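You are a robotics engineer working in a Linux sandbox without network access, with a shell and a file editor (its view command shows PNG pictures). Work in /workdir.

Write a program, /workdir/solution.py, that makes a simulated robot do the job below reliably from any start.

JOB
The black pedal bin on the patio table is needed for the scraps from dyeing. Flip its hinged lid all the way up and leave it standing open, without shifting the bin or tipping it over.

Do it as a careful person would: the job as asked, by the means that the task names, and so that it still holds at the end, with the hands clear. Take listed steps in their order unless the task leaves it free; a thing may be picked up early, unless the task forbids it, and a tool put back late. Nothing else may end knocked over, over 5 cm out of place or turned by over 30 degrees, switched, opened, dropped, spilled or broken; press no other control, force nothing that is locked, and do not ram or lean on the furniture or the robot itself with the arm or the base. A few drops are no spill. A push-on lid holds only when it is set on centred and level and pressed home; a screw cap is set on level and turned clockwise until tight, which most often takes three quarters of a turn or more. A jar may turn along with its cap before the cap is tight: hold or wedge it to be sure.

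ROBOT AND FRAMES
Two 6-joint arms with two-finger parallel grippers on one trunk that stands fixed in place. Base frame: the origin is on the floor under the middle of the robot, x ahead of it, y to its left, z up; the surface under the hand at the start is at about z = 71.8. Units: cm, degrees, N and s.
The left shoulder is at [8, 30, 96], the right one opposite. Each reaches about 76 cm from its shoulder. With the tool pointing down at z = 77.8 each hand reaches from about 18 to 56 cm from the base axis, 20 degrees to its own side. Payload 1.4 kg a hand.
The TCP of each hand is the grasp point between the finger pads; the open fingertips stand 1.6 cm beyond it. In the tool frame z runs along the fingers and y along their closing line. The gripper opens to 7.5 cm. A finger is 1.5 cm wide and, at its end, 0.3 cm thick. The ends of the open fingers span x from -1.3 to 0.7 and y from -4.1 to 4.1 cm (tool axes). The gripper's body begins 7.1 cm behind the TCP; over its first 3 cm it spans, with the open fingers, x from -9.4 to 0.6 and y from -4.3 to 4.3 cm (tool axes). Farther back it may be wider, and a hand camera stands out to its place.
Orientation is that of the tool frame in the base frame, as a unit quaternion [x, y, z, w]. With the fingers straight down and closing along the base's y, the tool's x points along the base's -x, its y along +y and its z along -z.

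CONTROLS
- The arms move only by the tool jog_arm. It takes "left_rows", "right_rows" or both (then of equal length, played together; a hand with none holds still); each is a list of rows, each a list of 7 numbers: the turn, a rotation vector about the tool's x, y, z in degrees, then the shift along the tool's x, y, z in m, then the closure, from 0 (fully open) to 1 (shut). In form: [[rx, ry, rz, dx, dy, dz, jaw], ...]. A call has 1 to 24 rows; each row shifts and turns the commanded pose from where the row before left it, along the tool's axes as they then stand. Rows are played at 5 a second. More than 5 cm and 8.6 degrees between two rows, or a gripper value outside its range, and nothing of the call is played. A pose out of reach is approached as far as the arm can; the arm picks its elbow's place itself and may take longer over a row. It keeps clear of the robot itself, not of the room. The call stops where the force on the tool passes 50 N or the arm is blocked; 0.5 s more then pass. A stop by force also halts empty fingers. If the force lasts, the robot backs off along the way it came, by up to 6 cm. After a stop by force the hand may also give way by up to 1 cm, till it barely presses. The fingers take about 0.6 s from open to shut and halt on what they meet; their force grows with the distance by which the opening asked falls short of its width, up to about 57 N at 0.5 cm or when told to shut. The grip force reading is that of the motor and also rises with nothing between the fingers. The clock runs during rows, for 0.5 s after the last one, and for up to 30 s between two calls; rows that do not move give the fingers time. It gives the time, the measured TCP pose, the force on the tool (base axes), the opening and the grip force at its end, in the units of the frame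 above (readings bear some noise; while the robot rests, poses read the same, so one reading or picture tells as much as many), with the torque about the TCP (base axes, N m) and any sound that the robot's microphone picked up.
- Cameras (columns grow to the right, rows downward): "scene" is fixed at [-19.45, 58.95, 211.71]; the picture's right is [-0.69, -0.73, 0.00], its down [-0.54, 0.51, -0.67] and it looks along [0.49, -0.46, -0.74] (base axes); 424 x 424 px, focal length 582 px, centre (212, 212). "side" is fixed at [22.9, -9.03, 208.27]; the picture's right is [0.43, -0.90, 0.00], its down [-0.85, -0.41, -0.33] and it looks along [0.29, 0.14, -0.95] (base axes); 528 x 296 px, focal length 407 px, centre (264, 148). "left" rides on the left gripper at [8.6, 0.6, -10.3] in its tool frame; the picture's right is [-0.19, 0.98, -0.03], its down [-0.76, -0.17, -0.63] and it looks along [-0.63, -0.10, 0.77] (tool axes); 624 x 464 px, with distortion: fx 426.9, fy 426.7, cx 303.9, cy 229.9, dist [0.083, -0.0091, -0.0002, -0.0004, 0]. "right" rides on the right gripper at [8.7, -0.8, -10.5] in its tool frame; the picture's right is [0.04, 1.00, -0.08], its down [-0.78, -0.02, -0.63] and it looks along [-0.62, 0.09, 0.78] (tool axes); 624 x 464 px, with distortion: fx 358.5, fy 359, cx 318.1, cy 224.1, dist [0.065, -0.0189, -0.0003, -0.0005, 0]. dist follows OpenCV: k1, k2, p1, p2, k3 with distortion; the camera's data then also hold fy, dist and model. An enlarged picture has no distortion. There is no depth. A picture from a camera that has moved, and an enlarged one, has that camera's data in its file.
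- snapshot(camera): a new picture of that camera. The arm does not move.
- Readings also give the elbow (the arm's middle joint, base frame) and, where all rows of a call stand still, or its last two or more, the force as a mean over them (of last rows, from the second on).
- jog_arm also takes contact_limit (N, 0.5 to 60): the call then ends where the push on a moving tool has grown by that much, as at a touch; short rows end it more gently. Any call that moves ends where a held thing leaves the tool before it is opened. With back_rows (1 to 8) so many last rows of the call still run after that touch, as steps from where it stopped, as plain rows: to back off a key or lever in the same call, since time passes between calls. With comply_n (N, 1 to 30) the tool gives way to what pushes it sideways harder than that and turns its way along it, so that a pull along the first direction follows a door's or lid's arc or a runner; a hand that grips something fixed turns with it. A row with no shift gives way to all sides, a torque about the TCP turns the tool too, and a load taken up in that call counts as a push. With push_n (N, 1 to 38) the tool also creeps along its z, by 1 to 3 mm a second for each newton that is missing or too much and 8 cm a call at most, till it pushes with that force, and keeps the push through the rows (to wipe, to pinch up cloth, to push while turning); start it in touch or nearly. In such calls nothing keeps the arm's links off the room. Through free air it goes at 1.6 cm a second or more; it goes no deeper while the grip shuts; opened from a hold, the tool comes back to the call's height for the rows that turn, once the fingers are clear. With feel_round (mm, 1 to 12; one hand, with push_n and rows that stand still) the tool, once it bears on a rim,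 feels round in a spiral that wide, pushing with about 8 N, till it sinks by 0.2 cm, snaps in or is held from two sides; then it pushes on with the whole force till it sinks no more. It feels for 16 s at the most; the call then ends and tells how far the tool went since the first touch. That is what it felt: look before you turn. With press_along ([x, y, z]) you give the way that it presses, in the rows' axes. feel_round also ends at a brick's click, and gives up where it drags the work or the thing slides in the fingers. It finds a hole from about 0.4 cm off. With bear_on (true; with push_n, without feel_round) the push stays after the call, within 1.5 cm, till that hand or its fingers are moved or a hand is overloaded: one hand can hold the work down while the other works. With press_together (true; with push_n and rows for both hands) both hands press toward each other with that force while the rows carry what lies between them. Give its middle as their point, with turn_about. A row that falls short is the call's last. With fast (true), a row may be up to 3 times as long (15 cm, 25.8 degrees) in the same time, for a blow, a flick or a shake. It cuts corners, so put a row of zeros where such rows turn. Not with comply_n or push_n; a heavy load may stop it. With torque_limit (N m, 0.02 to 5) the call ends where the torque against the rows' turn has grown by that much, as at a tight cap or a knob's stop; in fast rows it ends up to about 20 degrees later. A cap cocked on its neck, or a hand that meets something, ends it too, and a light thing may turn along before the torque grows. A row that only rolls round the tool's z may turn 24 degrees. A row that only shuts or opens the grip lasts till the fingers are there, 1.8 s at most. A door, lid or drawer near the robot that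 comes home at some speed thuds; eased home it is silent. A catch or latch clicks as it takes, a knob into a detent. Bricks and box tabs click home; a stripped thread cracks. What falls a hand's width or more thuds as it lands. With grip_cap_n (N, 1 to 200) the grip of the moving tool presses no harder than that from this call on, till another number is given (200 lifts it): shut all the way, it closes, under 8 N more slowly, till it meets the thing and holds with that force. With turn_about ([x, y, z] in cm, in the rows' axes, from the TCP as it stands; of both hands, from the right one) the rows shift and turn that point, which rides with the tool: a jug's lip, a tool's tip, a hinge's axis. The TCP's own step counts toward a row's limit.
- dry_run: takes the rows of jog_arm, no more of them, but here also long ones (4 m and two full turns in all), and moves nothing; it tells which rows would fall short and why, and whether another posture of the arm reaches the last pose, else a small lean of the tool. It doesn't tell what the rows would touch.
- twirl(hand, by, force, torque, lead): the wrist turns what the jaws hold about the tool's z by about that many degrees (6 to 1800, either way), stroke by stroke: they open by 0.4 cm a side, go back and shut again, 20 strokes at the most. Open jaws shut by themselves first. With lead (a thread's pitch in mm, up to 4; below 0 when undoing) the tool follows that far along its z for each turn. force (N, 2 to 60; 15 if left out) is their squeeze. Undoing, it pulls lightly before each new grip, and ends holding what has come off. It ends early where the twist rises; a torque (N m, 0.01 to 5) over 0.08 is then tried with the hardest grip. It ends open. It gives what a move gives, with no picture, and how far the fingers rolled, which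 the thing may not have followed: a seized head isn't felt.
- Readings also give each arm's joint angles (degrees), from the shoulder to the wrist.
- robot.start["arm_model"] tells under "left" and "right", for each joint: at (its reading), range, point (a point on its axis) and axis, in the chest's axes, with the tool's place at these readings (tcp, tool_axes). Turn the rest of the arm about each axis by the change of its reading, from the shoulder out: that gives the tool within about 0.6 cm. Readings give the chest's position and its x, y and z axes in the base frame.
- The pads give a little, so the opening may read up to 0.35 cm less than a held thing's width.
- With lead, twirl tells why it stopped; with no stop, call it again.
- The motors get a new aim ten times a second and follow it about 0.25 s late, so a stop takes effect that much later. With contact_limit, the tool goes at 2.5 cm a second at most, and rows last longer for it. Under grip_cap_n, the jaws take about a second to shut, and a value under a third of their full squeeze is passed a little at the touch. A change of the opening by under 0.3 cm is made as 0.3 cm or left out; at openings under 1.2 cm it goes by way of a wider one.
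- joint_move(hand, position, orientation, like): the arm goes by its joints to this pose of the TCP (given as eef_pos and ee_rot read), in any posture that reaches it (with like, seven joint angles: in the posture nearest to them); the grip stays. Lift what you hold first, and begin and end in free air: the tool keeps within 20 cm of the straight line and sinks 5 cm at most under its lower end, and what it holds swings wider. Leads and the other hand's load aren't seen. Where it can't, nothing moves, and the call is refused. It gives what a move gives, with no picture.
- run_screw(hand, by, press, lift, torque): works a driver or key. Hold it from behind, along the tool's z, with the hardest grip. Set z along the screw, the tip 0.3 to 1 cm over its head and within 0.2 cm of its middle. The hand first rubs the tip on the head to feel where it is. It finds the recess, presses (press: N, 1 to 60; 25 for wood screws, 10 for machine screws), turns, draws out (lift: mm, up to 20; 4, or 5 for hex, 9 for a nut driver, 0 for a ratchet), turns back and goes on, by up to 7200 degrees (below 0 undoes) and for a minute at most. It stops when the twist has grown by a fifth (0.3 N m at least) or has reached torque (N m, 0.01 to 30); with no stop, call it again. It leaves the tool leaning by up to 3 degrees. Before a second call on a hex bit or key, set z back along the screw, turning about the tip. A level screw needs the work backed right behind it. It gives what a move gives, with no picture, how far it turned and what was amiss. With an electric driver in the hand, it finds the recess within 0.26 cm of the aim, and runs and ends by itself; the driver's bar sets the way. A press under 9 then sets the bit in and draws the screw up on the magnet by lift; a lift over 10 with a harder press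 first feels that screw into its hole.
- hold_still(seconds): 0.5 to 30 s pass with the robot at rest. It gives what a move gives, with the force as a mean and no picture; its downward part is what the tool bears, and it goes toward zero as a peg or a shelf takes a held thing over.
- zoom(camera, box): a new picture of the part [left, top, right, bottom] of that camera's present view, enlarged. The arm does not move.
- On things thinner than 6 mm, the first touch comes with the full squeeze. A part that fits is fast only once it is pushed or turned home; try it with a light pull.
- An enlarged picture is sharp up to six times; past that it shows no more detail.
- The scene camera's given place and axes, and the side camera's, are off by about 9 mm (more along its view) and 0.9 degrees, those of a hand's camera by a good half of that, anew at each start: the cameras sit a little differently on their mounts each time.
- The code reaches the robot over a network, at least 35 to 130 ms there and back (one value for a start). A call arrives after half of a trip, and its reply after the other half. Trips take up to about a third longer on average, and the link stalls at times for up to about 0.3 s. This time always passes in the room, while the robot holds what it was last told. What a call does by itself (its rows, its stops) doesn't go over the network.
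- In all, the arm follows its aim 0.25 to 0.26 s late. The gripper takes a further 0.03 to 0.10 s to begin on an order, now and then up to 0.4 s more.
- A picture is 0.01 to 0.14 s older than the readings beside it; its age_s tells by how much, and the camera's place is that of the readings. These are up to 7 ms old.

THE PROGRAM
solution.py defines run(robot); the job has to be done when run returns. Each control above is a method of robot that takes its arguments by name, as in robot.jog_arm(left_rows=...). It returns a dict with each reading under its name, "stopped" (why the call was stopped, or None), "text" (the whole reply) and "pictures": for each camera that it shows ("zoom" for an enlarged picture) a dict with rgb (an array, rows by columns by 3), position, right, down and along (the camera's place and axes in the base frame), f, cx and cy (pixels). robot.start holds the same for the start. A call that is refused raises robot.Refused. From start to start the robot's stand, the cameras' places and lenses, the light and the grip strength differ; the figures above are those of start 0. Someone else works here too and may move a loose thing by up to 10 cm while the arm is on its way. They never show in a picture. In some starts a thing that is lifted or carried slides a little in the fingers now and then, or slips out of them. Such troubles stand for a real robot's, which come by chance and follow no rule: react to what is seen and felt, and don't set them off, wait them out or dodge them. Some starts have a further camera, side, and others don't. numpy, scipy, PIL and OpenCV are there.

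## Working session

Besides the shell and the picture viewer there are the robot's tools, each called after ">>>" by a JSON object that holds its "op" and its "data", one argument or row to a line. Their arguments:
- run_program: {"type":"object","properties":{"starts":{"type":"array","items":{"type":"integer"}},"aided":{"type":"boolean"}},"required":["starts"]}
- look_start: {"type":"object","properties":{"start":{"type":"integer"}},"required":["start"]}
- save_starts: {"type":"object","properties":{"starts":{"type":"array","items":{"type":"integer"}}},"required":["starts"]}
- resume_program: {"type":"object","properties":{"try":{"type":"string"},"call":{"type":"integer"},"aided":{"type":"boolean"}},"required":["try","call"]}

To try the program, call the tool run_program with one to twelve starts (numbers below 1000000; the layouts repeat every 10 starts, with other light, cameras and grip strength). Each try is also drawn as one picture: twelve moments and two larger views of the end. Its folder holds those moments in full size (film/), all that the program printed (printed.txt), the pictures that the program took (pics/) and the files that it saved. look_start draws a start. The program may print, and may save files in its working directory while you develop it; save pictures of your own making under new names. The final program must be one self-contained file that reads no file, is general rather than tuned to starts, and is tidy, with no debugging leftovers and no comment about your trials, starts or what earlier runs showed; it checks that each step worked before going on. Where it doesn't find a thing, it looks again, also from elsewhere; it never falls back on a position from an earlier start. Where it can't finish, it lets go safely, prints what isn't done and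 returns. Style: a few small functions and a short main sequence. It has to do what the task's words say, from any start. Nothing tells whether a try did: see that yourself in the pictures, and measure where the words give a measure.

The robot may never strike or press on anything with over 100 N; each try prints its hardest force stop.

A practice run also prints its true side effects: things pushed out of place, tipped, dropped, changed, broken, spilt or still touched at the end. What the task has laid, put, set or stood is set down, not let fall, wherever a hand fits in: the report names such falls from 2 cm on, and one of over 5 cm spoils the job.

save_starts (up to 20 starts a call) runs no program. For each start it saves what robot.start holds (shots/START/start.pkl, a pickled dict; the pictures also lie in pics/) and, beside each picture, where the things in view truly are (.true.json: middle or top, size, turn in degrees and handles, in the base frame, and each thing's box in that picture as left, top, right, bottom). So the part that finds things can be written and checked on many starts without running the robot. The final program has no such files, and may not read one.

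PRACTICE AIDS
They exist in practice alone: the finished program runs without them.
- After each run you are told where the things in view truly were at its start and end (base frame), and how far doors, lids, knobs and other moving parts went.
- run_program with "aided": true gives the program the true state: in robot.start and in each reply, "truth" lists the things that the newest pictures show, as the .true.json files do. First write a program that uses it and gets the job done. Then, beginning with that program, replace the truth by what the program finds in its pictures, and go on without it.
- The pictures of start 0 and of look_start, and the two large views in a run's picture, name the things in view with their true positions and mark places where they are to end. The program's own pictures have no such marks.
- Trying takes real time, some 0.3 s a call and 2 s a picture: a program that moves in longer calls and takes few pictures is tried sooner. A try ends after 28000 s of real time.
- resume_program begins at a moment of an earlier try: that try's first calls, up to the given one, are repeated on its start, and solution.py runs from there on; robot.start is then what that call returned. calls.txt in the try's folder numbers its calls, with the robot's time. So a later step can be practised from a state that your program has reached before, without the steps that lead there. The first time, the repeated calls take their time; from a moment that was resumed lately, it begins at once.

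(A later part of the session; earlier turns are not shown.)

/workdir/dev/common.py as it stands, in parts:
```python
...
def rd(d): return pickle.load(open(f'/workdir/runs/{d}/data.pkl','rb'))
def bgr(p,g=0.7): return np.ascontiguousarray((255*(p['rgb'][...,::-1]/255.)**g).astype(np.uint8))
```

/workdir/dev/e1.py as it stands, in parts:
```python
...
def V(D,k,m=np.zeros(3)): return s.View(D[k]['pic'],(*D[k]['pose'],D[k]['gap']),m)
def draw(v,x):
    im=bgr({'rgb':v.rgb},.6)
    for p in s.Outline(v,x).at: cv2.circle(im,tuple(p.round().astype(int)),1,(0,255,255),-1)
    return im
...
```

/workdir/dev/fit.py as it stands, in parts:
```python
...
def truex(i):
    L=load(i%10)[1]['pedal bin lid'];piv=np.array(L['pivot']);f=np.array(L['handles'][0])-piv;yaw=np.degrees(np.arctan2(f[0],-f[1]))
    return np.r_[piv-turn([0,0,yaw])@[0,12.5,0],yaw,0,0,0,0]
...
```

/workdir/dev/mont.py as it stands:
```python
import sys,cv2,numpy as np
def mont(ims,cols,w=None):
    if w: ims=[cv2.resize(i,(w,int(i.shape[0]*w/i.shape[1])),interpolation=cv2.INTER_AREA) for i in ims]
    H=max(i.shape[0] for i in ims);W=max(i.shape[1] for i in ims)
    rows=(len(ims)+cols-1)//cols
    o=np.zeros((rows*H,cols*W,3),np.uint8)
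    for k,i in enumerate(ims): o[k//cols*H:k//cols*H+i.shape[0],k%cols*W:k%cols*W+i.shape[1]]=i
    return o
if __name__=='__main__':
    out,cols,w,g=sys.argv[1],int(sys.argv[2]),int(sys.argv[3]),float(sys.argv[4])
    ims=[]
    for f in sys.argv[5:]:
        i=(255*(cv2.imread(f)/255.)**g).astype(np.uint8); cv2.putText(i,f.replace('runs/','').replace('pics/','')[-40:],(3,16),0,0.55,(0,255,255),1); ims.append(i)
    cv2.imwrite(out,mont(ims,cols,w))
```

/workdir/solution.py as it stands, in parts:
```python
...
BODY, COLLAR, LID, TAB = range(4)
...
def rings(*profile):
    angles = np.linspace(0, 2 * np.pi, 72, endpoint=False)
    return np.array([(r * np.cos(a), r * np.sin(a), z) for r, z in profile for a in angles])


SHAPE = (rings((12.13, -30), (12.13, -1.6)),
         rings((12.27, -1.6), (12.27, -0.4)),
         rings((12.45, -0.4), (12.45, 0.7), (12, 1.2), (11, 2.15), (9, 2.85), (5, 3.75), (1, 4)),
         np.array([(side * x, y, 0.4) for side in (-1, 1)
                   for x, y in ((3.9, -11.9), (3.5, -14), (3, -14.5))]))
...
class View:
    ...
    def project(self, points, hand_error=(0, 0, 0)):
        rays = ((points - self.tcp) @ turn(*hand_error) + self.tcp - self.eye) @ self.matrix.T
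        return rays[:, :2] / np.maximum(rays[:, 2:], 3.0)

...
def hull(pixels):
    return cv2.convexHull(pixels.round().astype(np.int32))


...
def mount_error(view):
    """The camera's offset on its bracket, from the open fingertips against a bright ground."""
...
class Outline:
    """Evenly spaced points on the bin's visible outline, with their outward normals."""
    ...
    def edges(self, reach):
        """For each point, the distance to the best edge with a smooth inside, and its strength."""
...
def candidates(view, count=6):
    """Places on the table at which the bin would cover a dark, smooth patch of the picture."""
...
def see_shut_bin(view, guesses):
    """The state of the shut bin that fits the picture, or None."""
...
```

```bash
cd /workdir; cat solution.py; ls dev runs
```

```text
"""Flip the pedal bin's lid up to its stop and leave it standing.

The right hand finds the bin by fitting its outline to the hand camera's picture, lifts the lid
by its tab and walks it up. The left hand's camera watches the lid's angle and the bin's body.

A bin state is [x, y, z, yaw, lid angle, hand error (rotation vector)], in cm and degrees. Its
origin is the middle of the rim at hinge height; the hinge lies toward +y, the tab toward -y.
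"""
import cv2
import numpy as np
from scipy.optimize import least_squares
from scipy.spatial.transform import Rotation

YAW, ANGLE = 3, 4
BODY, COLLAR, LID, TAB = range(4)
HINGE = np.array([0, 12.5, 0])
FINGERTIP = 1.6     # beyond the TCP
WIDE = 7.5          # full finger gap
TAB_REACH = 25.8    # from the hinge to a fingertip under the tab
UPRIGHT = 90.0      # the lid leans back past this at its stop
GOOD_MATCH = 0.6    # share of the outline that has to lie on picture edges


class Unfinished(Exception):
    """A step could not be done."""


# ---------------------------------------------------------------- geometry

def turn(*degrees):
    return Rotation.from_rotvec(np.radians(degrees)).as_matrix()


def hand(heading, pitch, roll):
    """Tool axes for fingers pointing that way. Roll 0: camera beneath; -90: on the right."""
    return turn(0, 0, heading) @ turn(0, 90 - pitch, 0) @ turn(0, 0, roll)


def rings(*profile):
    angles = np.linspace(0, 2 * np.pi, 72, endpoint=False)
    return np.array([(r * np.cos(a), r * np.sin(a), z) for r, z in profile for a in angles])


SHAPE = (rings((12.13, -30), (12.13, -1.6)),
         rings((12.27, -1.6), (12.27, -0.4)),
         rings((12.45, -0.4), (12.45, 0.7), (12, 1.2), (11, 2.15), (9, 2.85), (5, 3.75), (1, 4)),
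         np.array([(side * x, y, 0.4) for side in (-1, 1)
                   for x, y in ((3.9, -11.9), (3.5, -14), (3, -14.5))]))


def place(state, points, on_lid=False):
    """Base-frame places of points of the bin, or of its lid."""
    if on_lid:
        points = (points - HINGE) @ turn(state[ANGLE], 0, 0) + HINGE
    return np.asarray(points) @ turn(0, 0, -state[YAW]) + state[:3]


def bin_parts(state):
    return [place(state, points, part >= LID) for part, points in enumerate(SHAPE)]


def changed(state, index, value):
    state = state.copy()
    state[index] = value
    return state


# ---------------------------------------------------------------- arm and camera

class Arm:
    """One arm, moved through poses given as (TCP position, tool axes, finger gap)."""

    def __init__(self, robot, side):
        self.robot, self.side, self.reading = robot, side, robot.start
        self.command = self.pose()
        self.mount_error = np.zeros(3)

    def pose(self):
        position, quaternion, gap = (self.reading[f"{self.side}_{name}"]
                                     for name in ("eef_pos", "ee_rot", "finger_gap"))
        return np.array(position), Rotation.from_quat(quaternion).as_matrix(), gap

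    def rows_to(self, goal, step):
        (p0, r0, g0), (p1, r1, g1) = self.command, goal
        spin = np.degrees(Rotation.from_matrix(r0.T @ r1).as_rotvec())
        count = int(max(np.linalg.norm(p1 - p0) / step, np.linalg.norm(spin) / 6)) + 1
        self.command = np.array(p1, float), r1, g1
        return [[*spin / count, *(p1 - p0) @ r0 @ turn(*spin * k / count) / count / 100,
                 np.clip(1 - (g0 + (g1 - g0) * (k + 1) / count) / WIDE, 0, 1)]
                for k in range(count)]

    def move(self, *goals, step=3.0):
        rows = np.array([row for goal in goals for row in self.rows_to(goal, step)]).tolist()
        for first in range(0, len(rows), 24):
            self.reading = self.robot.jog_arm(**{f"{self.side}_rows": rows[first:first + 24]})
            if self.reading["stopped"]:
                break
        if self.reading["stopped"] or np.linalg.norm(self.lag()) > 4:
            self.command = self.pose()
            raise Unfinished(f"the {self.side} hand fell short ({self.reading['stopped']})")

    def lag(self):
        return self.command[0] - self.pose()[0]

    def look(self):
        picture = self.robot.snapshot(camera=self.side)["pictures"][self.side]
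        return View(picture, self.pose(), self.mount_error)


class View:
    """An undistorted hand-camera picture, with a mask of what the gripper leaves free."""

    def __init__(self, picture, pose, mount_error):
        self.tcp, self.axes, self.gap = pose
        lens = np.array([[picture["f"], 0, picture["cx"] - 0.5],
                         [0, picture.get("fy", picture["f"]), picture["cy"] - 0.5], [0, 0, 1]])
        distortion = np.array(picture.get("dist", np.zeros(5)), float)
        self.eye = picture["position"] + self.axes @ mount_error
        self.matrix = lens @ np.array([picture["right"], picture["down"], picture["along"]])
        self.rgb = cv2.undistort(picture["rgb"].astype(np.float32), lens, distortion)
        self.tone = cv2.GaussianBlur(np.log(self.rgb + 15), (0, 0), 0.8)
        free = cv2.undistort(np.ones(self.rgb.shape[:2], np.float32), lens, distortion)
        for side in (-1, 1):
            finger = [(x, side * (self.gap / 2 + y), z)
                      for depth, thick, z in ((-0.8, 0.3, 1.6), (-7, 2.5, -5), (-7, 2.5, -7))
                      for x in (depth, 0.7) for y in (0, thick)]
            cv2.fillConvexPoly(free, hull(self.project_tool(finger)), 0)
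        free[int(self.project_tool([(0.7, 0, -6.7)])[0, 1]):] = 0
        self.free = cv2.erode(free, np.ones((11, 11)), borderValue=0)

    def project(self, points, hand_error=(0, 0, 0)):
        rays = ((points - self.tcp) @ turn(*hand_error) + self.tcp - self.eye) @ self.matrix.T
        return rays[:, :2] / np.maximum(rays[:, 2:], 3.0)

    def project_tool(self, points):
        return self.project(np.array(points) @ self.axes.T + self.tcp)


def hull(pixels):
    return cv2.convexHull(pixels.round().astype(np.int32))


def sample(image, pixels):
    return cv2.remap(image, pixels.astype(np.float32), None, cv2.INTER_LINEAR)


def mount_error(view):
    """The camera's offset on its bracket, from the open fingertips against a bright ground."""
    tips = np.array([(0.7, side * (view.gap / 2 + 0.15), FINGERTIP) for side in (-1, 1)])
    seen = []
    for tip, root in zip(view.project_tool(tips), view.project_tool(tips * [1, 1, 0])):
        along = (tip - root) / np.linalg.norm(tip - root)
        grid = tip + np.moveaxis(np.mgrid[-40:40:0.5, -35:65:0.5], 0, -1)
        grey = sample(view.rgb.mean(2), grid)
        dark = (grey < np.percentile(grey, [2, 80]).mean()).astype(np.uint8)
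        count, labels, stats, _ = cv2.connectedComponentsWithStats(dark)
        if count < 2:
            return None
        finger = grid[labels == 1 + stats[1:, cv2.CC_STAT_AREA].argmax()]
        end = (finger @ along).max()
        middle = finger[finger @ along > end - 4].mean(0)
        seen.append(middle + along * (end - middle @ along))
    fitted = least_squares(lambda m: (view.project_tool(tips - m) - seen).ravel(), np.zeros(3))
    return fitted.x if np.abs(fitted.fun).max() < 4 and np.linalg.norm(fitted.x) < 2.5 else None


# ---------------------------------------------------------------- seeing the bin

class Outline:
    """Evenly spaced points on the bin's visible outline, with their outward normals."""

    def __init__(self, view, state):
        self.view = view
        corners = np.vstack(bin_parts(state))
        pixels = view.project(corners, state[5:])
        owner = np.repeat(range(len(SHAPE)), [len(points) for points in SHAPE])
        hulls = [hull(pixels[owner == part]) for part in range(len(SHAPE))]
        pieces = []
        for part in range(len(SHAPE)):
            own = np.flatnonzero(owner == part)
            loop = own[cv2.convexHull(pixels[own].astype(np.float32), returnPoints=False)[:, 0]]
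            sides = pixels[np.roll(loop, -1)] - pixels[loop]
            lengths = np.linalg.norm(sides, axis=1)
            marks = np.r_[0, np.cumsum(lengths)]
            stations = np.arange(0, marks[-1] - 0.01, 2 if part == TAB else 4)
            k = np.searchsorted(marks, stations, "right") - 1
            share = ((stations - marks[k]) / lengths[k])[:, None]
            first, second = loop[k], np.roll(loop, -1)[k]
            at = pixels[first] + share * sides[k]
            normal = sides[k, ::-1] * [1, -1] / lengths[k, None]
            free = view.free.copy()
            for other in range(len(SHAPE)):
                if other != part and part != TAB:
                    cv2.fillConvexPoly(free, hulls[other], 0)
            keep = sample(free, (at + 1.5 * normal)[None])[0] > 0.5
            if part == BODY:    # only the upright sides
                keep &= np.abs(corners[first, 2] - corners[second, 2]) > 5
            if part == TAB:     # not the side that joins the lid
                keep &= np.linalg.norm(corners[first] - corners[second], axis=1) < 7
            pieces.append([a[keep] for a in (first, second, share, at, normal, owner[first])])
        self.first, self.second, self.share, self.at, self.normal, self.part = (
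            np.concatenate(column) for column in zip(*pieces))

    def offsets(self, state):
        """How many pixels each point moves outward in another state."""
        corners = np.vstack(bin_parts(state))
        points = corners[self.first] * (1 - self.share) + corners[self.second] * self.share
        return ((self.view.project(points, state[5:]) - self.at) * self.normal).sum(1)

    def slopes(self, view, steps):
        """The change of colour across the outline at these distances from it."""
        across = self.at[:, None] + steps[:, None] * self.normal[:, None]
        tangent = self.normal[:, None, ::-1] * [1, -1]
        tones = [sample(view.tone, across + k * tangent) for k in range(-4, 5, 2)]
        return np.gradient(np.mean(tones, 0), axis=1)

    def edges(self, reach):
        """For each point, the distance to the best edge with a smooth inside, and its strength."""
        if not len(self.at):
            return np.zeros(0), np.zeros(0)
        steps = np.arange(-reach - 8, reach + 3.0)
        edge = np.linalg.norm(self.slopes(self.view, steps), axis=2)
        edge /= edge + 0.08
        score = edge - 0.8 * np.mean([np.roll(edge, k, 1) for k in range(3, 8)], 0)
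        rows = np.arange(len(edge))
        best = (score - 0.12 * (steps / reach) ** 2)[:, 8:-2].argmax(1) + 8
        best += edge[rows, best + 1] > edge[rows, best]
        before, peak, after = (edge[rows, best + k] for k in (-1, 0, 1))
        fine = 0.5 * (before - after) / np.minimum(before - 2 * peak + after, -1e-4)
        return steps[best] + np.clip(fine, -0.5, 0.5), np.clip(score[rows, best], 0, 1)


def match(view, state, parts=(BODY, COLLAR, LID, TAB)):
    """The share of these parts' outline that lies on edges in the picture."""
    outline = Outline(view, state)
    distance, strength = outline.edges(5)
    hits = ((np.abs(distance) < 2) & (strength > 0.12))[np.isin(outline.part, parts)]
    return hits.sum() / max(len(hits), 30)


def fit(view, guess, spread, reaches=(24, 16, 12, 8, 6, 4, 3)):
    """Pull the outline onto the picture's edges; spread says how sure each guessed number is."""
    change = np.zeros(len(guess))
    for reach in reaches:
        outline = Outline(view, guess + change * spread)
        distance, strength = outline.edges(reach)

        def misfit(trial):
            miss = (outline.offsets(guess + trial * spread) - distance) * 4 / reach
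            return np.r_[np.sign(miss) * np.sqrt(strength * np.log1p(miss ** 2)), trial]

        change = least_squares(misfit, change, max_nfev=10).x
    return guess + change * spread


def sweep(view, state, index, values, part):
    """The state with that value of one number which puts a part's outline best onto edges."""
    def support(value):
        outline = Outline(view, changed(state, index, value))
        distance, strength = outline.edges(3)
        own = (strength * np.exp(-(distance / 2) ** 2))[outline.part == part]
        return own.sum() / max(len(own), 30)

    return changed(state, index, max(values, key=support))


def candidates(view, count=6):
    """Places on the table at which the bin would cover a dark, smooth patch of the picture."""
    slope = np.hypot(*(np.linalg.norm(g, axis=2) for g in np.gradient(view.tone, axis=(0, 1))))
    rough = cv2.blur(slope / (slope + 0.04), (5, 5))
    light = np.clip(view.tone.mean(2) - np.median(view.tone[view.free > 0.5]), -0.5, 0.5)
    unlike, free = (rough + 0.4 * light)[::4, ::4], view.free[::4, ::4] > 0.5
    scored = []
    for centre in np.mgrid[36:76:2, -16:28:2, 102:114:2.5].reshape(3, -1).T:
        inside = np.zeros(free.shape, np.uint8)
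        shape = np.vstack([SHAPE[BODY], SHAPE[LID]])[::4] + centre
        cv2.fillConvexPoly(inside, hull(view.project(shape) / 4), 1)
        around = unlike[(cv2.dilate(inside, np.ones((7, 7))) > inside) & free]
        within = unlike[(inside > 0) & free]
        if min(len(around), len(within)) > 150:
            scored.append((around.mean() - within.mean(), centre))
    chosen = []
    for _, centre in sorted(scored, key=lambda item: -item[0]):
        if len(chosen) < count and all(np.linalg.norm(centre - c) > 4 for c in chosen):
            chosen.append(centre)
    return [np.r_[centre, np.zeros(5)] for centre in chosen]


def see_shut_bin(view, guesses):
    """The state of the shut bin that fits the picture, or None."""
    states = [fit(view, guess, [3, 3, 3, 0, 0, 3, 3, 0]) for guess in guesses]
    if not states:
        return None
    state = max(states, key=lambda s: match(view, s, (BODY, COLLAR, LID)))
    state = sweep(view, state, YAW, np.arange(-40, 41, 1.0), TAB)
    state = fit(view, state, [1, 1, 1, 2, 0, 2, 2, 0], (6, 4, 3))
    found = all(match(view, state, [part]) > GOOD_MATCH for part in (BODY, LID, TAB))
    return state if found else None


def bin_shift(before, after, state):
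    """How far the bin's body has moved between two pictures of a resting camera."""
    outline = Outline(before, state)
    steps, slides = np.arange(-4.0, 5), np.sinh(np.linspace(-3.2, 3.2, 129))
    reference = outline.slopes(before, steps)
    slid = np.array([outline.slopes(after, steps + slide) for slide in slides])
    effect = np.column_stack([outline.offsets(changed(state, k, state[k] + 1)) for k in (0, 1)])
    rows, moved = [], []
    for side in (-1, 1):
        own = (outline.part == BODY) & (side * outline.normal[:, 0] > 0)
        if own.sum() > 5:
            likeness = (slid[:, own] * reference[own]).sum((1, 2, 3))
            likeness /= np.sqrt((slid[:, own] ** 2).sum((1, 2, 3)))
            rows.append(effect[own].mean(0))
            moved.append(slides[likeness.argmax()])
    return np.linalg.norm(np.linalg.pinv(np.reshape(rows, (-1, 2))) @ moved)
dev:
F.pkl
aided1.py
aided2.py
cal.pkl
cal.py
common.py
e1.py
fit.py
kin.py
m.png
m1.png
m2.png
mont.py
t1.py
t2.py
t3.py
t4.py
vis.py

runs:
002_start10
002_start2
003_start2
004_start2
005_start5
005_start7
005_start8
006_start10
006_start11
006_start12
006_start13
006_start14
006_start15
006_start16
006_start17
006_start18
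006_start19
```

```bash
cd /workdir; cat dev/aided1.py; cat dev/e1.py; cat dev/common.py
```

```text
import numpy as np, pickle
from scipy.spatial.transform import Rotation as Rot
np.set_printoptions(precision=2,suppress=True,linewidth=160)
def ori(az,el,roll):
    a,e=np.radians([az,el]); z=np.array([np.cos(a)*np.cos(e),np.sin(a)*np.cos(e),np.sin(e)])
    y=np.array([-np.sin(a),np.cos(a),0]); x=np.cross(y,z)
    return np.c_[x,y,z]@Rot.from_euler('z',roll,degrees=True).as_matrix()

class Arm:
    def __init__(s,robot,side):
        s.robot,s.side,s.last=robot,side,robot.start
        s.p,s.R=s.pose(); s.gap=7.5
    def pose(s):
        return np.array(s.last[s.side+'_eef_pos']),Rot.from_quat(s.last[s.side+'_ee_rot']).as_matrix()
    def go(s,way,step=3.0,say=None):
        rows=[]
        for p,R,gap in way:
            p=np.array(p,float)
            rv=Rot.from_matrix(s.R.T@R).as_rotvec()
            n=int(max(1,np.ceil(np.linalg.norm(p-s.p)/step),np.ceil(np.degrees(np.linalg.norm(rv))/6)))
            d=(p-s.p)/n
            for k in range(n):
                rows.append([*np.degrees(rv/n),*(s.R.T@d/100),np.clip(1-(s.gap+(gap-s.gap)*(k+1)/n)/7.5,0,1)]); s.R=s.R@Rot.from_rotvec(rv/n).as_matrix()
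            s.p=p; s.gap=gap
        for k in range(0,len(rows),24):
            s.last=s.robot.jog_arm(**{s.side+'_rows':np.array(rows[k:k+24]).tolist()})
            if s.last['stopped']: print('STOP',s.last['stopped'])
        p,R=s.pose()
        T=truth(s.last)
        assert np.linalg.norm(p-s.p)<3.5,(p,s.p,s.last['text'])
        if say is not None: print(say,'e',(p-s.p).round(1),'lid',T['pedal bin lid']['now'] if 'pedal bin lid' in T else None,T.get('pedal bin',{}).get('centre'),file=LOG)
    def snap(s,name):
        r=s.robot.snapshot(camera=s.side)
        D[name]=dict(pic=r['pictures'][s.side],pose=s.pose(),gap=s.last[s.side+'_finger_gap'],truth={k:v for k,v in truth(r).items() if 'pedal' in k})
D={}
def truth(r): return {t['name']:t for t in r['truth']}
def run(robot):
    global LOG
    LOG=open('log.txt','w')
    try: main(robot)
    finally:
        pickle.dump(D,open('data.pkl','wb')); LOG.close()
def main(robot):
    a=Arm(robot,'right'); l=Arm(robot,'left')
    l.go([([34,31,98],ori(0,-75,0),7.5),([28,32,111],ori(-22,-42,0),7.5)],say='L'); l.snap('left0')
    a.go([([40,-31,98],ori(0,-60,0),7.5),([40,-32,112],ori(10,-5,0),7.5)]); a.snap('sky')
    a.go([([42,-30,120],ori(38,-15,-92),0)],say='S'); a.snap('survey')
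    T=truth(a.last); lid=T.get('pedal bin lid') or truth(robot.start)['pedal bin lid']
    piv=np.array(lid['pivot']); f=np.array(lid['handles'][0])-piv; f[2]=0; f/=np.linalg.norm(f); up=np.array([0,0,1.]); sx=np.cross(up,f)
    def front(r,h,az): 
        R=ori(az,0,-90); return (piv+r*f+h*up-1.6*R[:,2],R,0)
    def arc(th):
        t=np.radians(th);u=f*np.cos(t)+up*np.sin(t);n=up*np.cos(t)-f*np.sin(t)
        R=ori(np.interp(th,[20,45],[65,55]),np.interp(th,[20,55],[0,25]),np.interp(th,[28,48],[-90,-38]))
        r=np.interp(th,[56,82],[25.9,19.5]);x=np.interp(th,[56,82],[0,-1.5]);g=np.interp(th,[22,34],[0,7.5])
        U=piv+r*u+x*sx;L=U+g*R[:,1]; d=max(0.3,(L-piv)@n+.75)
        return ((U+L)/2-d*n-1.6*R[:,2],R,g)
    a.go([front(40,6,50)]); a.snap('mid')
    a.go([front(30,-2,65)]); a.snap('near')
    a.go([front(26.2,-2,65)],step=1,say='under'); a.snap('under')
    a.go([arc(t) for t in range(0,21,2)],step=1,say=20); l.snap('left20')
    for t0 in range(20,80,12):
        a.go([arc(t) for t in range(t0+2,t0+13,2)],step=1.2,say=t0+12)
    l.snap('left80')
    for t in range(88,103,2):
        a.go([arc(t)],step=.5,say=t); l.snap(f'left{t}')
        T=truth(a.last)
        if abs(T['pedal bin lid']['pivot'][1]-piv[1])>0.35: break
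    p,R,g=arc(80)
    a.go([(p,R,g)],step=.5); a.go([(p-10*R[:,2],R,g),([42,-30,120],ori(38,-5,-90),0)],say='end'); a.snap('end'); l.snap('leftend')
import sys,time; sys.path.insert(0,'..')
from common import *
import solution as s
from fit import truex
np.set_printoptions(precision=1,suppress=True,linewidth=170)
def V(D,k,m=np.zeros(3)): return s.View(D[k]['pic'],(*D[k]['pose'],D[k]['gap']),m)
def draw(v,x):
    im=bgr({'rgb':v.rgb},.6)
    for p in s.Outline(v,x).at: cv2.circle(im,tuple(p.round().astype(int)),1,(0,255,255),-1)
    return im
def q(v,x): return ' '.join('%.2f'%s.match(v,x,[p]) for p in (0,2,3))
if __name__=='__main__':
  s.GOOD_MATCH=-1
  for d in ['005_start5','005_start7','005_start8']+[f'006_start{i}' for i in range(10,20)]:
    D=rd(d);i=int(d[9:]);m=s.mount_error(V(D,'sky'));x0=truex(i)
    v=V(D,'survey',m);t=time.time();c=s.candidates(v);x=s.see_shut_bin(v,c);t=time.time()-t
    print(i,(c[0]-x0)[:3],'%.1fs'%t,(x-x0)[:4],q(v,x),end=' | ')
    v=V(D,'mid',m);x=s.see_shut_bin(v,[x]);print((x-x0)[:4],q(v,x))
import pickle,json,glob,numpy as np,cv2
def load(i):
    s=pickle.load(open(f'/workdir/shots/{i}/start.pkl','rb'))
    T={}
    for f in glob.glob(f'/workdir/shots/{i}/pics/*.true.json'):
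        for t in json.load(open(f))['things']:
            T.setdefault(t['name']+('' if 'pedal' in t['name'] else str(t['centre'])),t)
    return s,T
from mont import mont
def rd(d): return pickle.load(open(f'/workdir/runs/{d}/data.pkl','rb'))
def bgr(p,g=0.7): return np.ascontiguousarray((255*(p['rgb'][...,::-1]/255.)**g).astype(np.uint8))
```

```bash
cd /workdir/dev; cat mont.py; grep -n "def truex" -A10 fit.py; cat > e2.py <<'E'
from e1 import *
ims=[]
for d in [f'006_start{i}' for i in range(10,20)]:
    D=rd(d);i=int(d[9:]);m=s.mount_error(V(D,'sky'));x0=truex(i)
    v=V(D,'survey',m)
    ims.append(cv2.resize(draw(v,x0),None,fx=.6,fy=.6,interpolation=cv2.INTER_AREA))
ims+= [ims[0]*0]*2
cv2.imwrite('m.png',np.vstack([np.hstack(ims[k:k+4]) for k in (0,4,8)]))
E
python3 e2.py; nproc
```

```text
import sys,cv2,numpy as np
def mont(ims,cols,w=None):
    if w: ims=[cv2.resize(i,(w,int(i.shape[0]*w/i.shape[1])),interpolation=cv2.INTER_AREA) for i in ims]
    H=max(i.shape[0] for i in ims);W=max(i.shape[1] for i in ims)
    rows=(len(ims)+cols-1)//cols
    o=np.zeros((rows*H,cols*W,3),np.uint8)
    for k,i in enumerate(ims): o[k//cols*H:k//cols*H+i.shape[0],k%cols*W:k%cols*W+i.shape[1]]=i
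    return o
if __name__=='__main__':
    out,cols,w,g=sys.argv[1],int(sys.argv[2]),int(sys.argv[3]),float(sys.argv[4])
    ims=[]
    for f in sys.argv[5:]:
        i=(255*(cv2.imread(f)/255.)**g).astype(np.uint8); cv2.putText(i,f.replace('runs/','').replace('pics/','')[-40:],(3,16),0,0.55,(0,255,255),1); ims.append(i)
    cv2.imwrite(out,mont(ims,cols,w))
61:def truex(i):
62-    L=load(i%10)[1]['pedal bin lid'];piv=np.array(L['pivot']);f=np.array(L['handles'][0])-piv;yaw=np.degrees(np.arctan2(f[0],-f[1]))
63-    return np.r_[piv-turn([0,0,yaw])@[0,12.5,0],yaw,0,0,0,0]
64-def show(v,x,o,d,w,S=SH,k=1):
65-    im=cv2.resize(bgr({'rgb':v.rgb},.6),None,fx=k,fy=k,interpolation=cv2.INTER_CUBIC)
66-    for p in outline(v,x,S)[:,3:5]: cv2.circle(im,tuple(((p+.5)*k).astype(int)),1,(0,255,255),-1)
67-    for p in o[:,3:5]+d[:,None]*o[:,5:7]: cv2.circle(im,tuple(((p+.5)*k).astype(int)),0,(0,0,255),-1)
68-    return im
69-def tabpos(x): return x[:3]+turn([0,0,x[3]])@[0,-13.6,0]
70-if __name__=='__main__':
71-    ims=[];F=[]
2
```

View /workdir/dev/m.png

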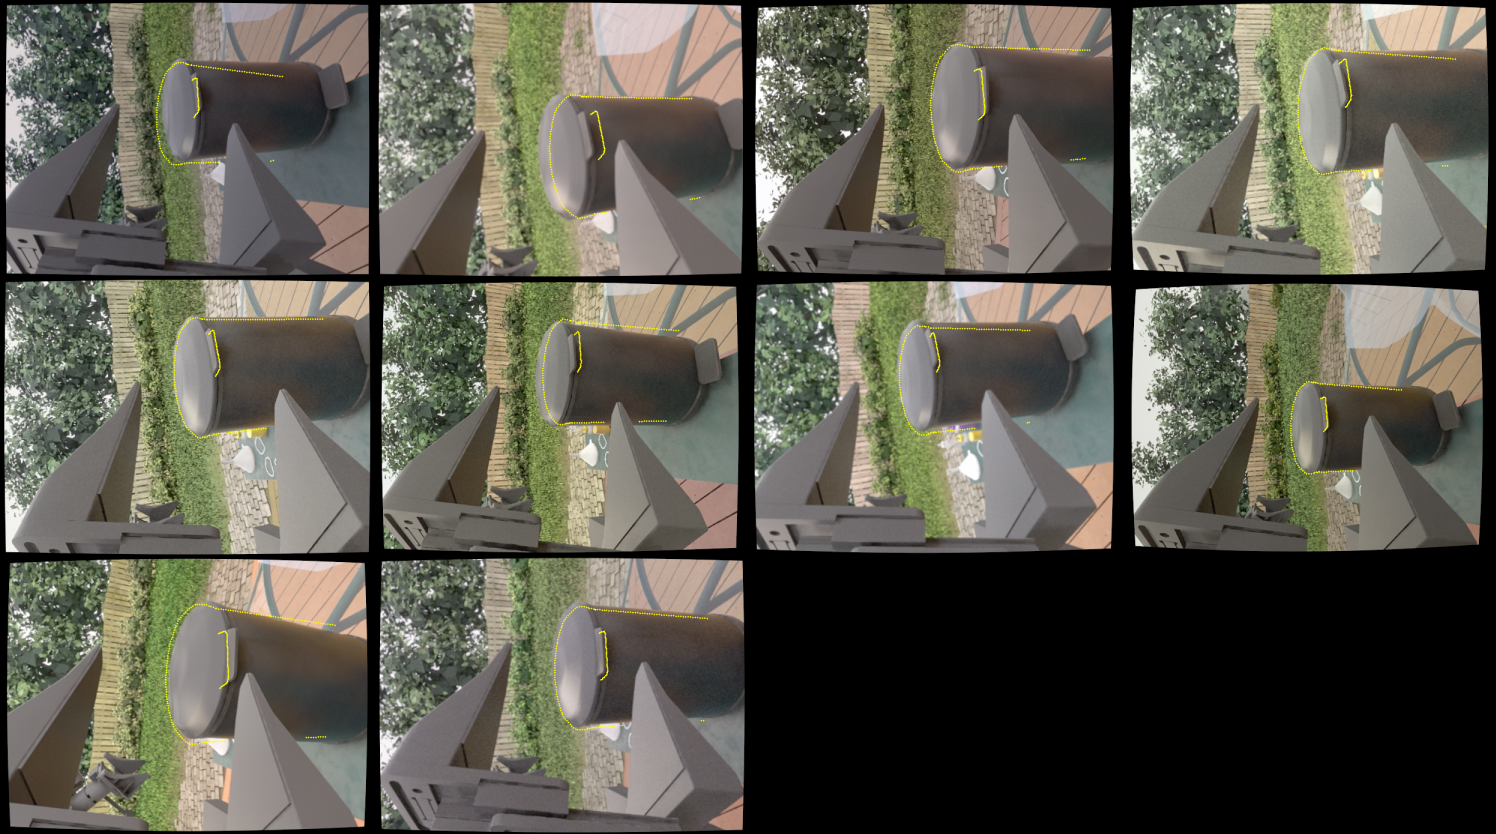

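```bash
cd /workdir/dev; cat > e3.py <<'E'
from e1 import *
from solution import *
def cands(view,mode,count=6):
    slope = np.hypot(*(np.linalg.norm(g, axis=2) for g in np.gradient(view.tone, axis=(0, 1))))
    rough = cv2.blur(slope / (slope + 0.04), (5, 5))
    light = np.clip(view.tone.mean(2) - np.median(view.tone[view.free > 0.5]), -0.5, 0.5)
    tint = cv2.blur(view.tone,(5,5)).std(2)
    unlike, free = (rough + mode[0] * light+mode[1]*tint)[::4, ::4], view.free[::4, ::4] > 0.5
    shape0=np.vstack([rings((12.13,-mode[2])), SHAPE[LID]])[::4]
    scored=[]
    for centre in np.mgrid[36:76:2, -16:28:2, 102:114:2.5].reshape(3, -1).T:
        inside = np.zeros(free.shape, np.uint8)
        cv2.fillConvexPoly(inside, hull(view.project(shape0+centre) / 4), 1)
        K=np.ones((7,7))
        around = unlike[(cv2.dilate(inside, K) > inside) & free]
        within = unlike[(inside > (cv2.erode(inside,K) if mode[3] else 0)) & free]
        if min(len(around), len(within)) > 150:
            scored.append(((around.mean() - within.mean())*(min(len(around),mode[4])/mode[4])**.5, centre))
    chosen = []
    for _, centre in sorted(scored, key=lambda item: -item[0]):
        if len(chosen) < count and all(np.linalg.norm(centre - c) > 4 for c in chosen):
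            chosen.append(centre)
    return np.array(chosen)
VS=[]
for d in ['005_start5','005_start7','005_start8']+[f'006_start{i}' for i in range(10,20)]:
    D=rd(d);i=int(d[9:]);m=s.mount_error(V(D,'sky'));x0=truex(i)
    VS.append((V(D,'survey',m),x0))
for mode in [(.4,0,30,0,1),(.4,0,30,1,1),(.4,0,30,1,1000),(.2,1,30,1,1000),(0,0,30,1,1000),(.2,0,30,1,1000),(.2,0,20,1,1000),(0,2,30,1,1000),(.2,0,30,0,1000)]:
    e=[np.linalg.norm(cands(v,mode)-x0[:3],axis=1) for v,x0 in VS]
    print(mode,np.array([a[0] for a in e]),np.array([a.min() for a in e]))
E
python3 e3.py
```

```text
(0.4, 0, 30, 0, 1) [ 3.  25.9 16.2  5.5 20.2 17.4  1.4  1.9  5.   5.7  5.9  3.1  2.7] [2.7 2.9 2.4 4.3 6.6 2.3 1.4 1.9 2.6 2.4 2.7 3.  2.7]
(0.4, 0, 30, 1, 1) [ 5.8 24.1 18.8  9.2 16.2  7.7  4.   7.9  5.   5.7  7.1  4.1 19.4] [5.8 6.3 4.1 5.9 5.1 4.1 4.  1.9 5.  5.7 2.7 4.1 2.7]
(0.4, 0, 30, 1, 1000) [ 5.8  7.1 10.6  9.2  6.6  7.7  4.   7.9  5.   5.7  7.1  4.1  2.8] [5.8 6.3 3.7 2.8 5.1 4.1 4.  1.9 5.  5.7 2.7 2.6 2.7]
(0.2, 1, 30, 1, 1000) [ 9.3 24.1 10.6  9.2  7.   7.7  9.7  2.9  9.3  7.3  7.5  7.7  8.4] [5.  4.8 2.5 2.4 7.  2.1 0.8 1.9 2.6 2.  2.7 3.1 1.2]
(0, 0, 30, 1, 1000) [ 9.3 24.1 10.6  9.2  7.   7.7  9.7  2.9  9.3  5.7  7.5  7.7  8.4] [3.2 4.8 3.4 2.4 2.8 2.1 0.8 2.9 3.7 5.7 2.7 4.1 1.2]
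(0.2, 0, 30, 1, 1000) [ 9.3 24.1 10.6  9.2  7.   7.7  4.   7.9  9.3  5.7  7.1  4.1  6.7] [5.8 6.3 2.5 3.  6.6 2.1 4.  1.9 5.  5.7 2.7 4.1 1.2]
(0.2, 0, 20, 1, 1000) [ 7.4 24.1 14.6  9.2  7.   7.7  5.5  7.9  9.3  5.7  5.7  6.   6.7] [3.  7.5 5.7 4.4 7.  5.1 0.8 1.9 5.  2.  2.7 2.6 1.2]
(0, 2, 30, 1, 1000) [11.2 13.8 11.5 13.3  7.   7.7  9.7  2.9 11.2  7.3  7.5  7.7 10.2] [4.  4.8 3.4 2.4 7.  2.1 0.8 2.9 2.4 0.8 2.8 2.5 1.2]
(0.2, 0, 30, 0, 1000) [3.  7.1 3.7 3.9 5.1 2.9 1.4 1.2 2.6 5.7 2.7 3.1 7.7] [2.4 2.9 3.7 3.8 3.4 2.9 1.4 1.2 2.6 2.  2.7 3.1 1.8]
```

```bash
cd /workdir/dev; sed -i 's/^for mode in .*/for mode in [(.2,0,30,0,100000),(.4,0,30,0,100000),(.3,0,30,0,1000),(.2,0,30,0,600),(.2,1,30,0,100000)]:/' e3.py; python3 e3.py
cd ..; python3 - <<'E'
s=open('solution.py').read()
s=s.replace("(rough + 0.4 * light)","(rough + 0.3 * light)").replace("scored.append((around.mean() - within.mean(), centre))","scored.append(((around.mean() - within.mean()) * np.sqrt(len(around)), centre))")
open('solution.py','w').write(s)
E
cd dev; python3 e1.py
```

```text
(0.2, 0, 30, 0, 100000) [3.  7.1 3.7 3.9 5.1 2.9 1.4 1.2 2.6 5.7 2.7 3.1 7.7] [2.4 2.9 3.7 3.8 3.4 2.9 1.4 1.2 2.6 2.  2.7 3.1 1.8]
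(0.4, 0, 30, 0, 100000) [ 3.   7.1  3.  20.1  9.   4.1  1.4  1.9  3.   2.4  5.9  3.1  2.7] [2.7 2.9 2.4 4.3 1.1 2.3 1.4 1.9 2.7 2.4 2.7 3.1 2.7]
(0.3, 0, 30, 0, 1000) [ 3.   7.1  1.1 20.1  5.1  2.9  1.4  1.2  3.   5.7  2.7  3.1  2.7] [3.  2.9 1.1 3.9 1.1 2.3 1.4 1.2 2.7 2.  2.7 3.1 2.7]
(0.2, 0, 30, 0, 600) [ 3.   7.1  3.7  3.9 12.6  2.9  1.4 14.1  5.   5.7  2.7  3.1  7.7] [2.4 2.9 3.7 3.9 5.1 2.9 1.4 1.9 2.6 2.  2.7 3.1 1.8]
(0.2, 1, 30, 0, 100000) [ 3.  19.7  7.5  2.8 12.6  2.9  1.4 14.1  2.6 21.5 14.8  1.1 11.2] [2.4 4.1 3.7 2.8 3.4 2.9 1.4 2.6 2.6 2.  1.2 1.1 1.8]
5 [ 0.6  2.9 -0.5] 1.0s [ 0.3 -0.3  0.3 -1. ] 0.88 0.95 1.00 | [-0.5  0.5  1.2 -2.9] 0.98 0.70 1.00
7 [ 1.4  5.  -4.9] 1.0s [-0.6  0.8  0.4  0.8] 0.95 0.53 1.00 | [-0.4  0.9  1.3 -3.6] 0.98 0.73 0.88
8 [-0.3  1.  -0.3] 1.1s [ 1.5 -0.2 -1.2 -0.3] 0.92 0.90 1.00 | [ 1.6 -0.1 -1.1  0.4] 0.97 1.00 1.00
10 [ -9.3 -17.6   2.8] 1.0s [-0.2  0.4  1.   0.4] 0.90 0.93 1.00 | [-0.3  0.5  1.2  0.7] 0.92 1.00 1.00
11 [1.8 4.7 0.8] 0.9s [-0.3 -0.4  1.3 -0.4] 1.00 0.96 1.00 | [-0.8 -0.2  1.4  0.1] 0.97 0.93 1.00
12 [ 0.1  2.8 -0.5] 1.1s [ 1.3 -0.3 -0.5 -0.7] 0.87 0.96 1.00 | [ 1.  -0.  -0.5 -0.2] 0.92 1.00 1.00
13 [-0.5 -1.3 -0.1] 1.3s [-1.   0.5  1.4  1.4] 0.84 0.93 1.00 | [-1.1  0.2  1.4  1.8] 0.97 0.98 1.00
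14 [ 0.8  0.7 -0.6] 1.1s [ 0.7  0.6  0.3 -0.7] 0.99 0.89 1.00 | [0.  0.1 0.8 0.2] 0.98 0.96 1.00
15 [ 0.6  2.9 -0.5] 1.1s [ 0.5  0.7 -0.2 -0.7] 0.89 0.98 1.00 | [-0.4 -0.2  0.4  0.7] 0.99 0.94 1.00
16 [ 3.5  4.1 -1.9] 1.1s [ 0.9  0.3  0.1 -1.6] 0.97 0.93 0.95 | [ 0.1  0.3  0.9 -0.4] 0.99 0.95 1.00
17 [-0.6  1.  -2.4] 1.0s [-0.3  0.9  0.2  0.6] 1.00 0.86 1.00 | [-0.4  0.2  0.6  1.4] 1.00 0.93 1.00
18 [-0.3 -3.  -0.3] 1.2s [ 1.8 -0.3 -1.  -1. ] 1.00 0.95 1.00 | [ 1.6 -0.1 -1.  -0.7] 1.00 1.00 1.00
19 [-1.1 -2.4  0.3] 1.1s [ 0.6 -0.4  0.6 -0.7] 0.97 0.90 1.00 | [ 0.2 -0.1  0.7 -0.5] 0.95 0.90 1.00
```

```bash
cd /workdir; sed -i 's/(rough + 0.3 \* light)/(rough + 0.2 * light)/' solution.py; cd dev; cat > e2.py <<'E'
from e1 import *
s.GOOD_MATCH=-1
def draw2(v,x):
    im=bgr({'rgb':v.rgb},.6);o=s.Outline(v,x);d,w=o.edges(5)
    for p,a,b in zip(o.at,d,w): cv2.circle(im,tuple(p.round().astype(int)),1,(0,255,255) if abs(a)<2 and b>.12 else (0,0,255),-1)
    return im
if __name__=='__main__':
  ims=[]
  for d in ['005_start5','005_start7']:
    D=rd(d);i=int(d[9:]);m=s.mount_error(V(D,'sky'));x0=truex(i)
    v=V(D,'survey',m);x=s.see_shut_bin(v,s.candidates(v));ims.append(draw2(v,x))
    v=V(D,'mid',m);x=s.see_shut_bin(v,[x]);ims.append(draw2(v,x))
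  cv2.imwrite('m.png',mont(ims,2))
E
python3 e2.py
```

```text
(no output)
```

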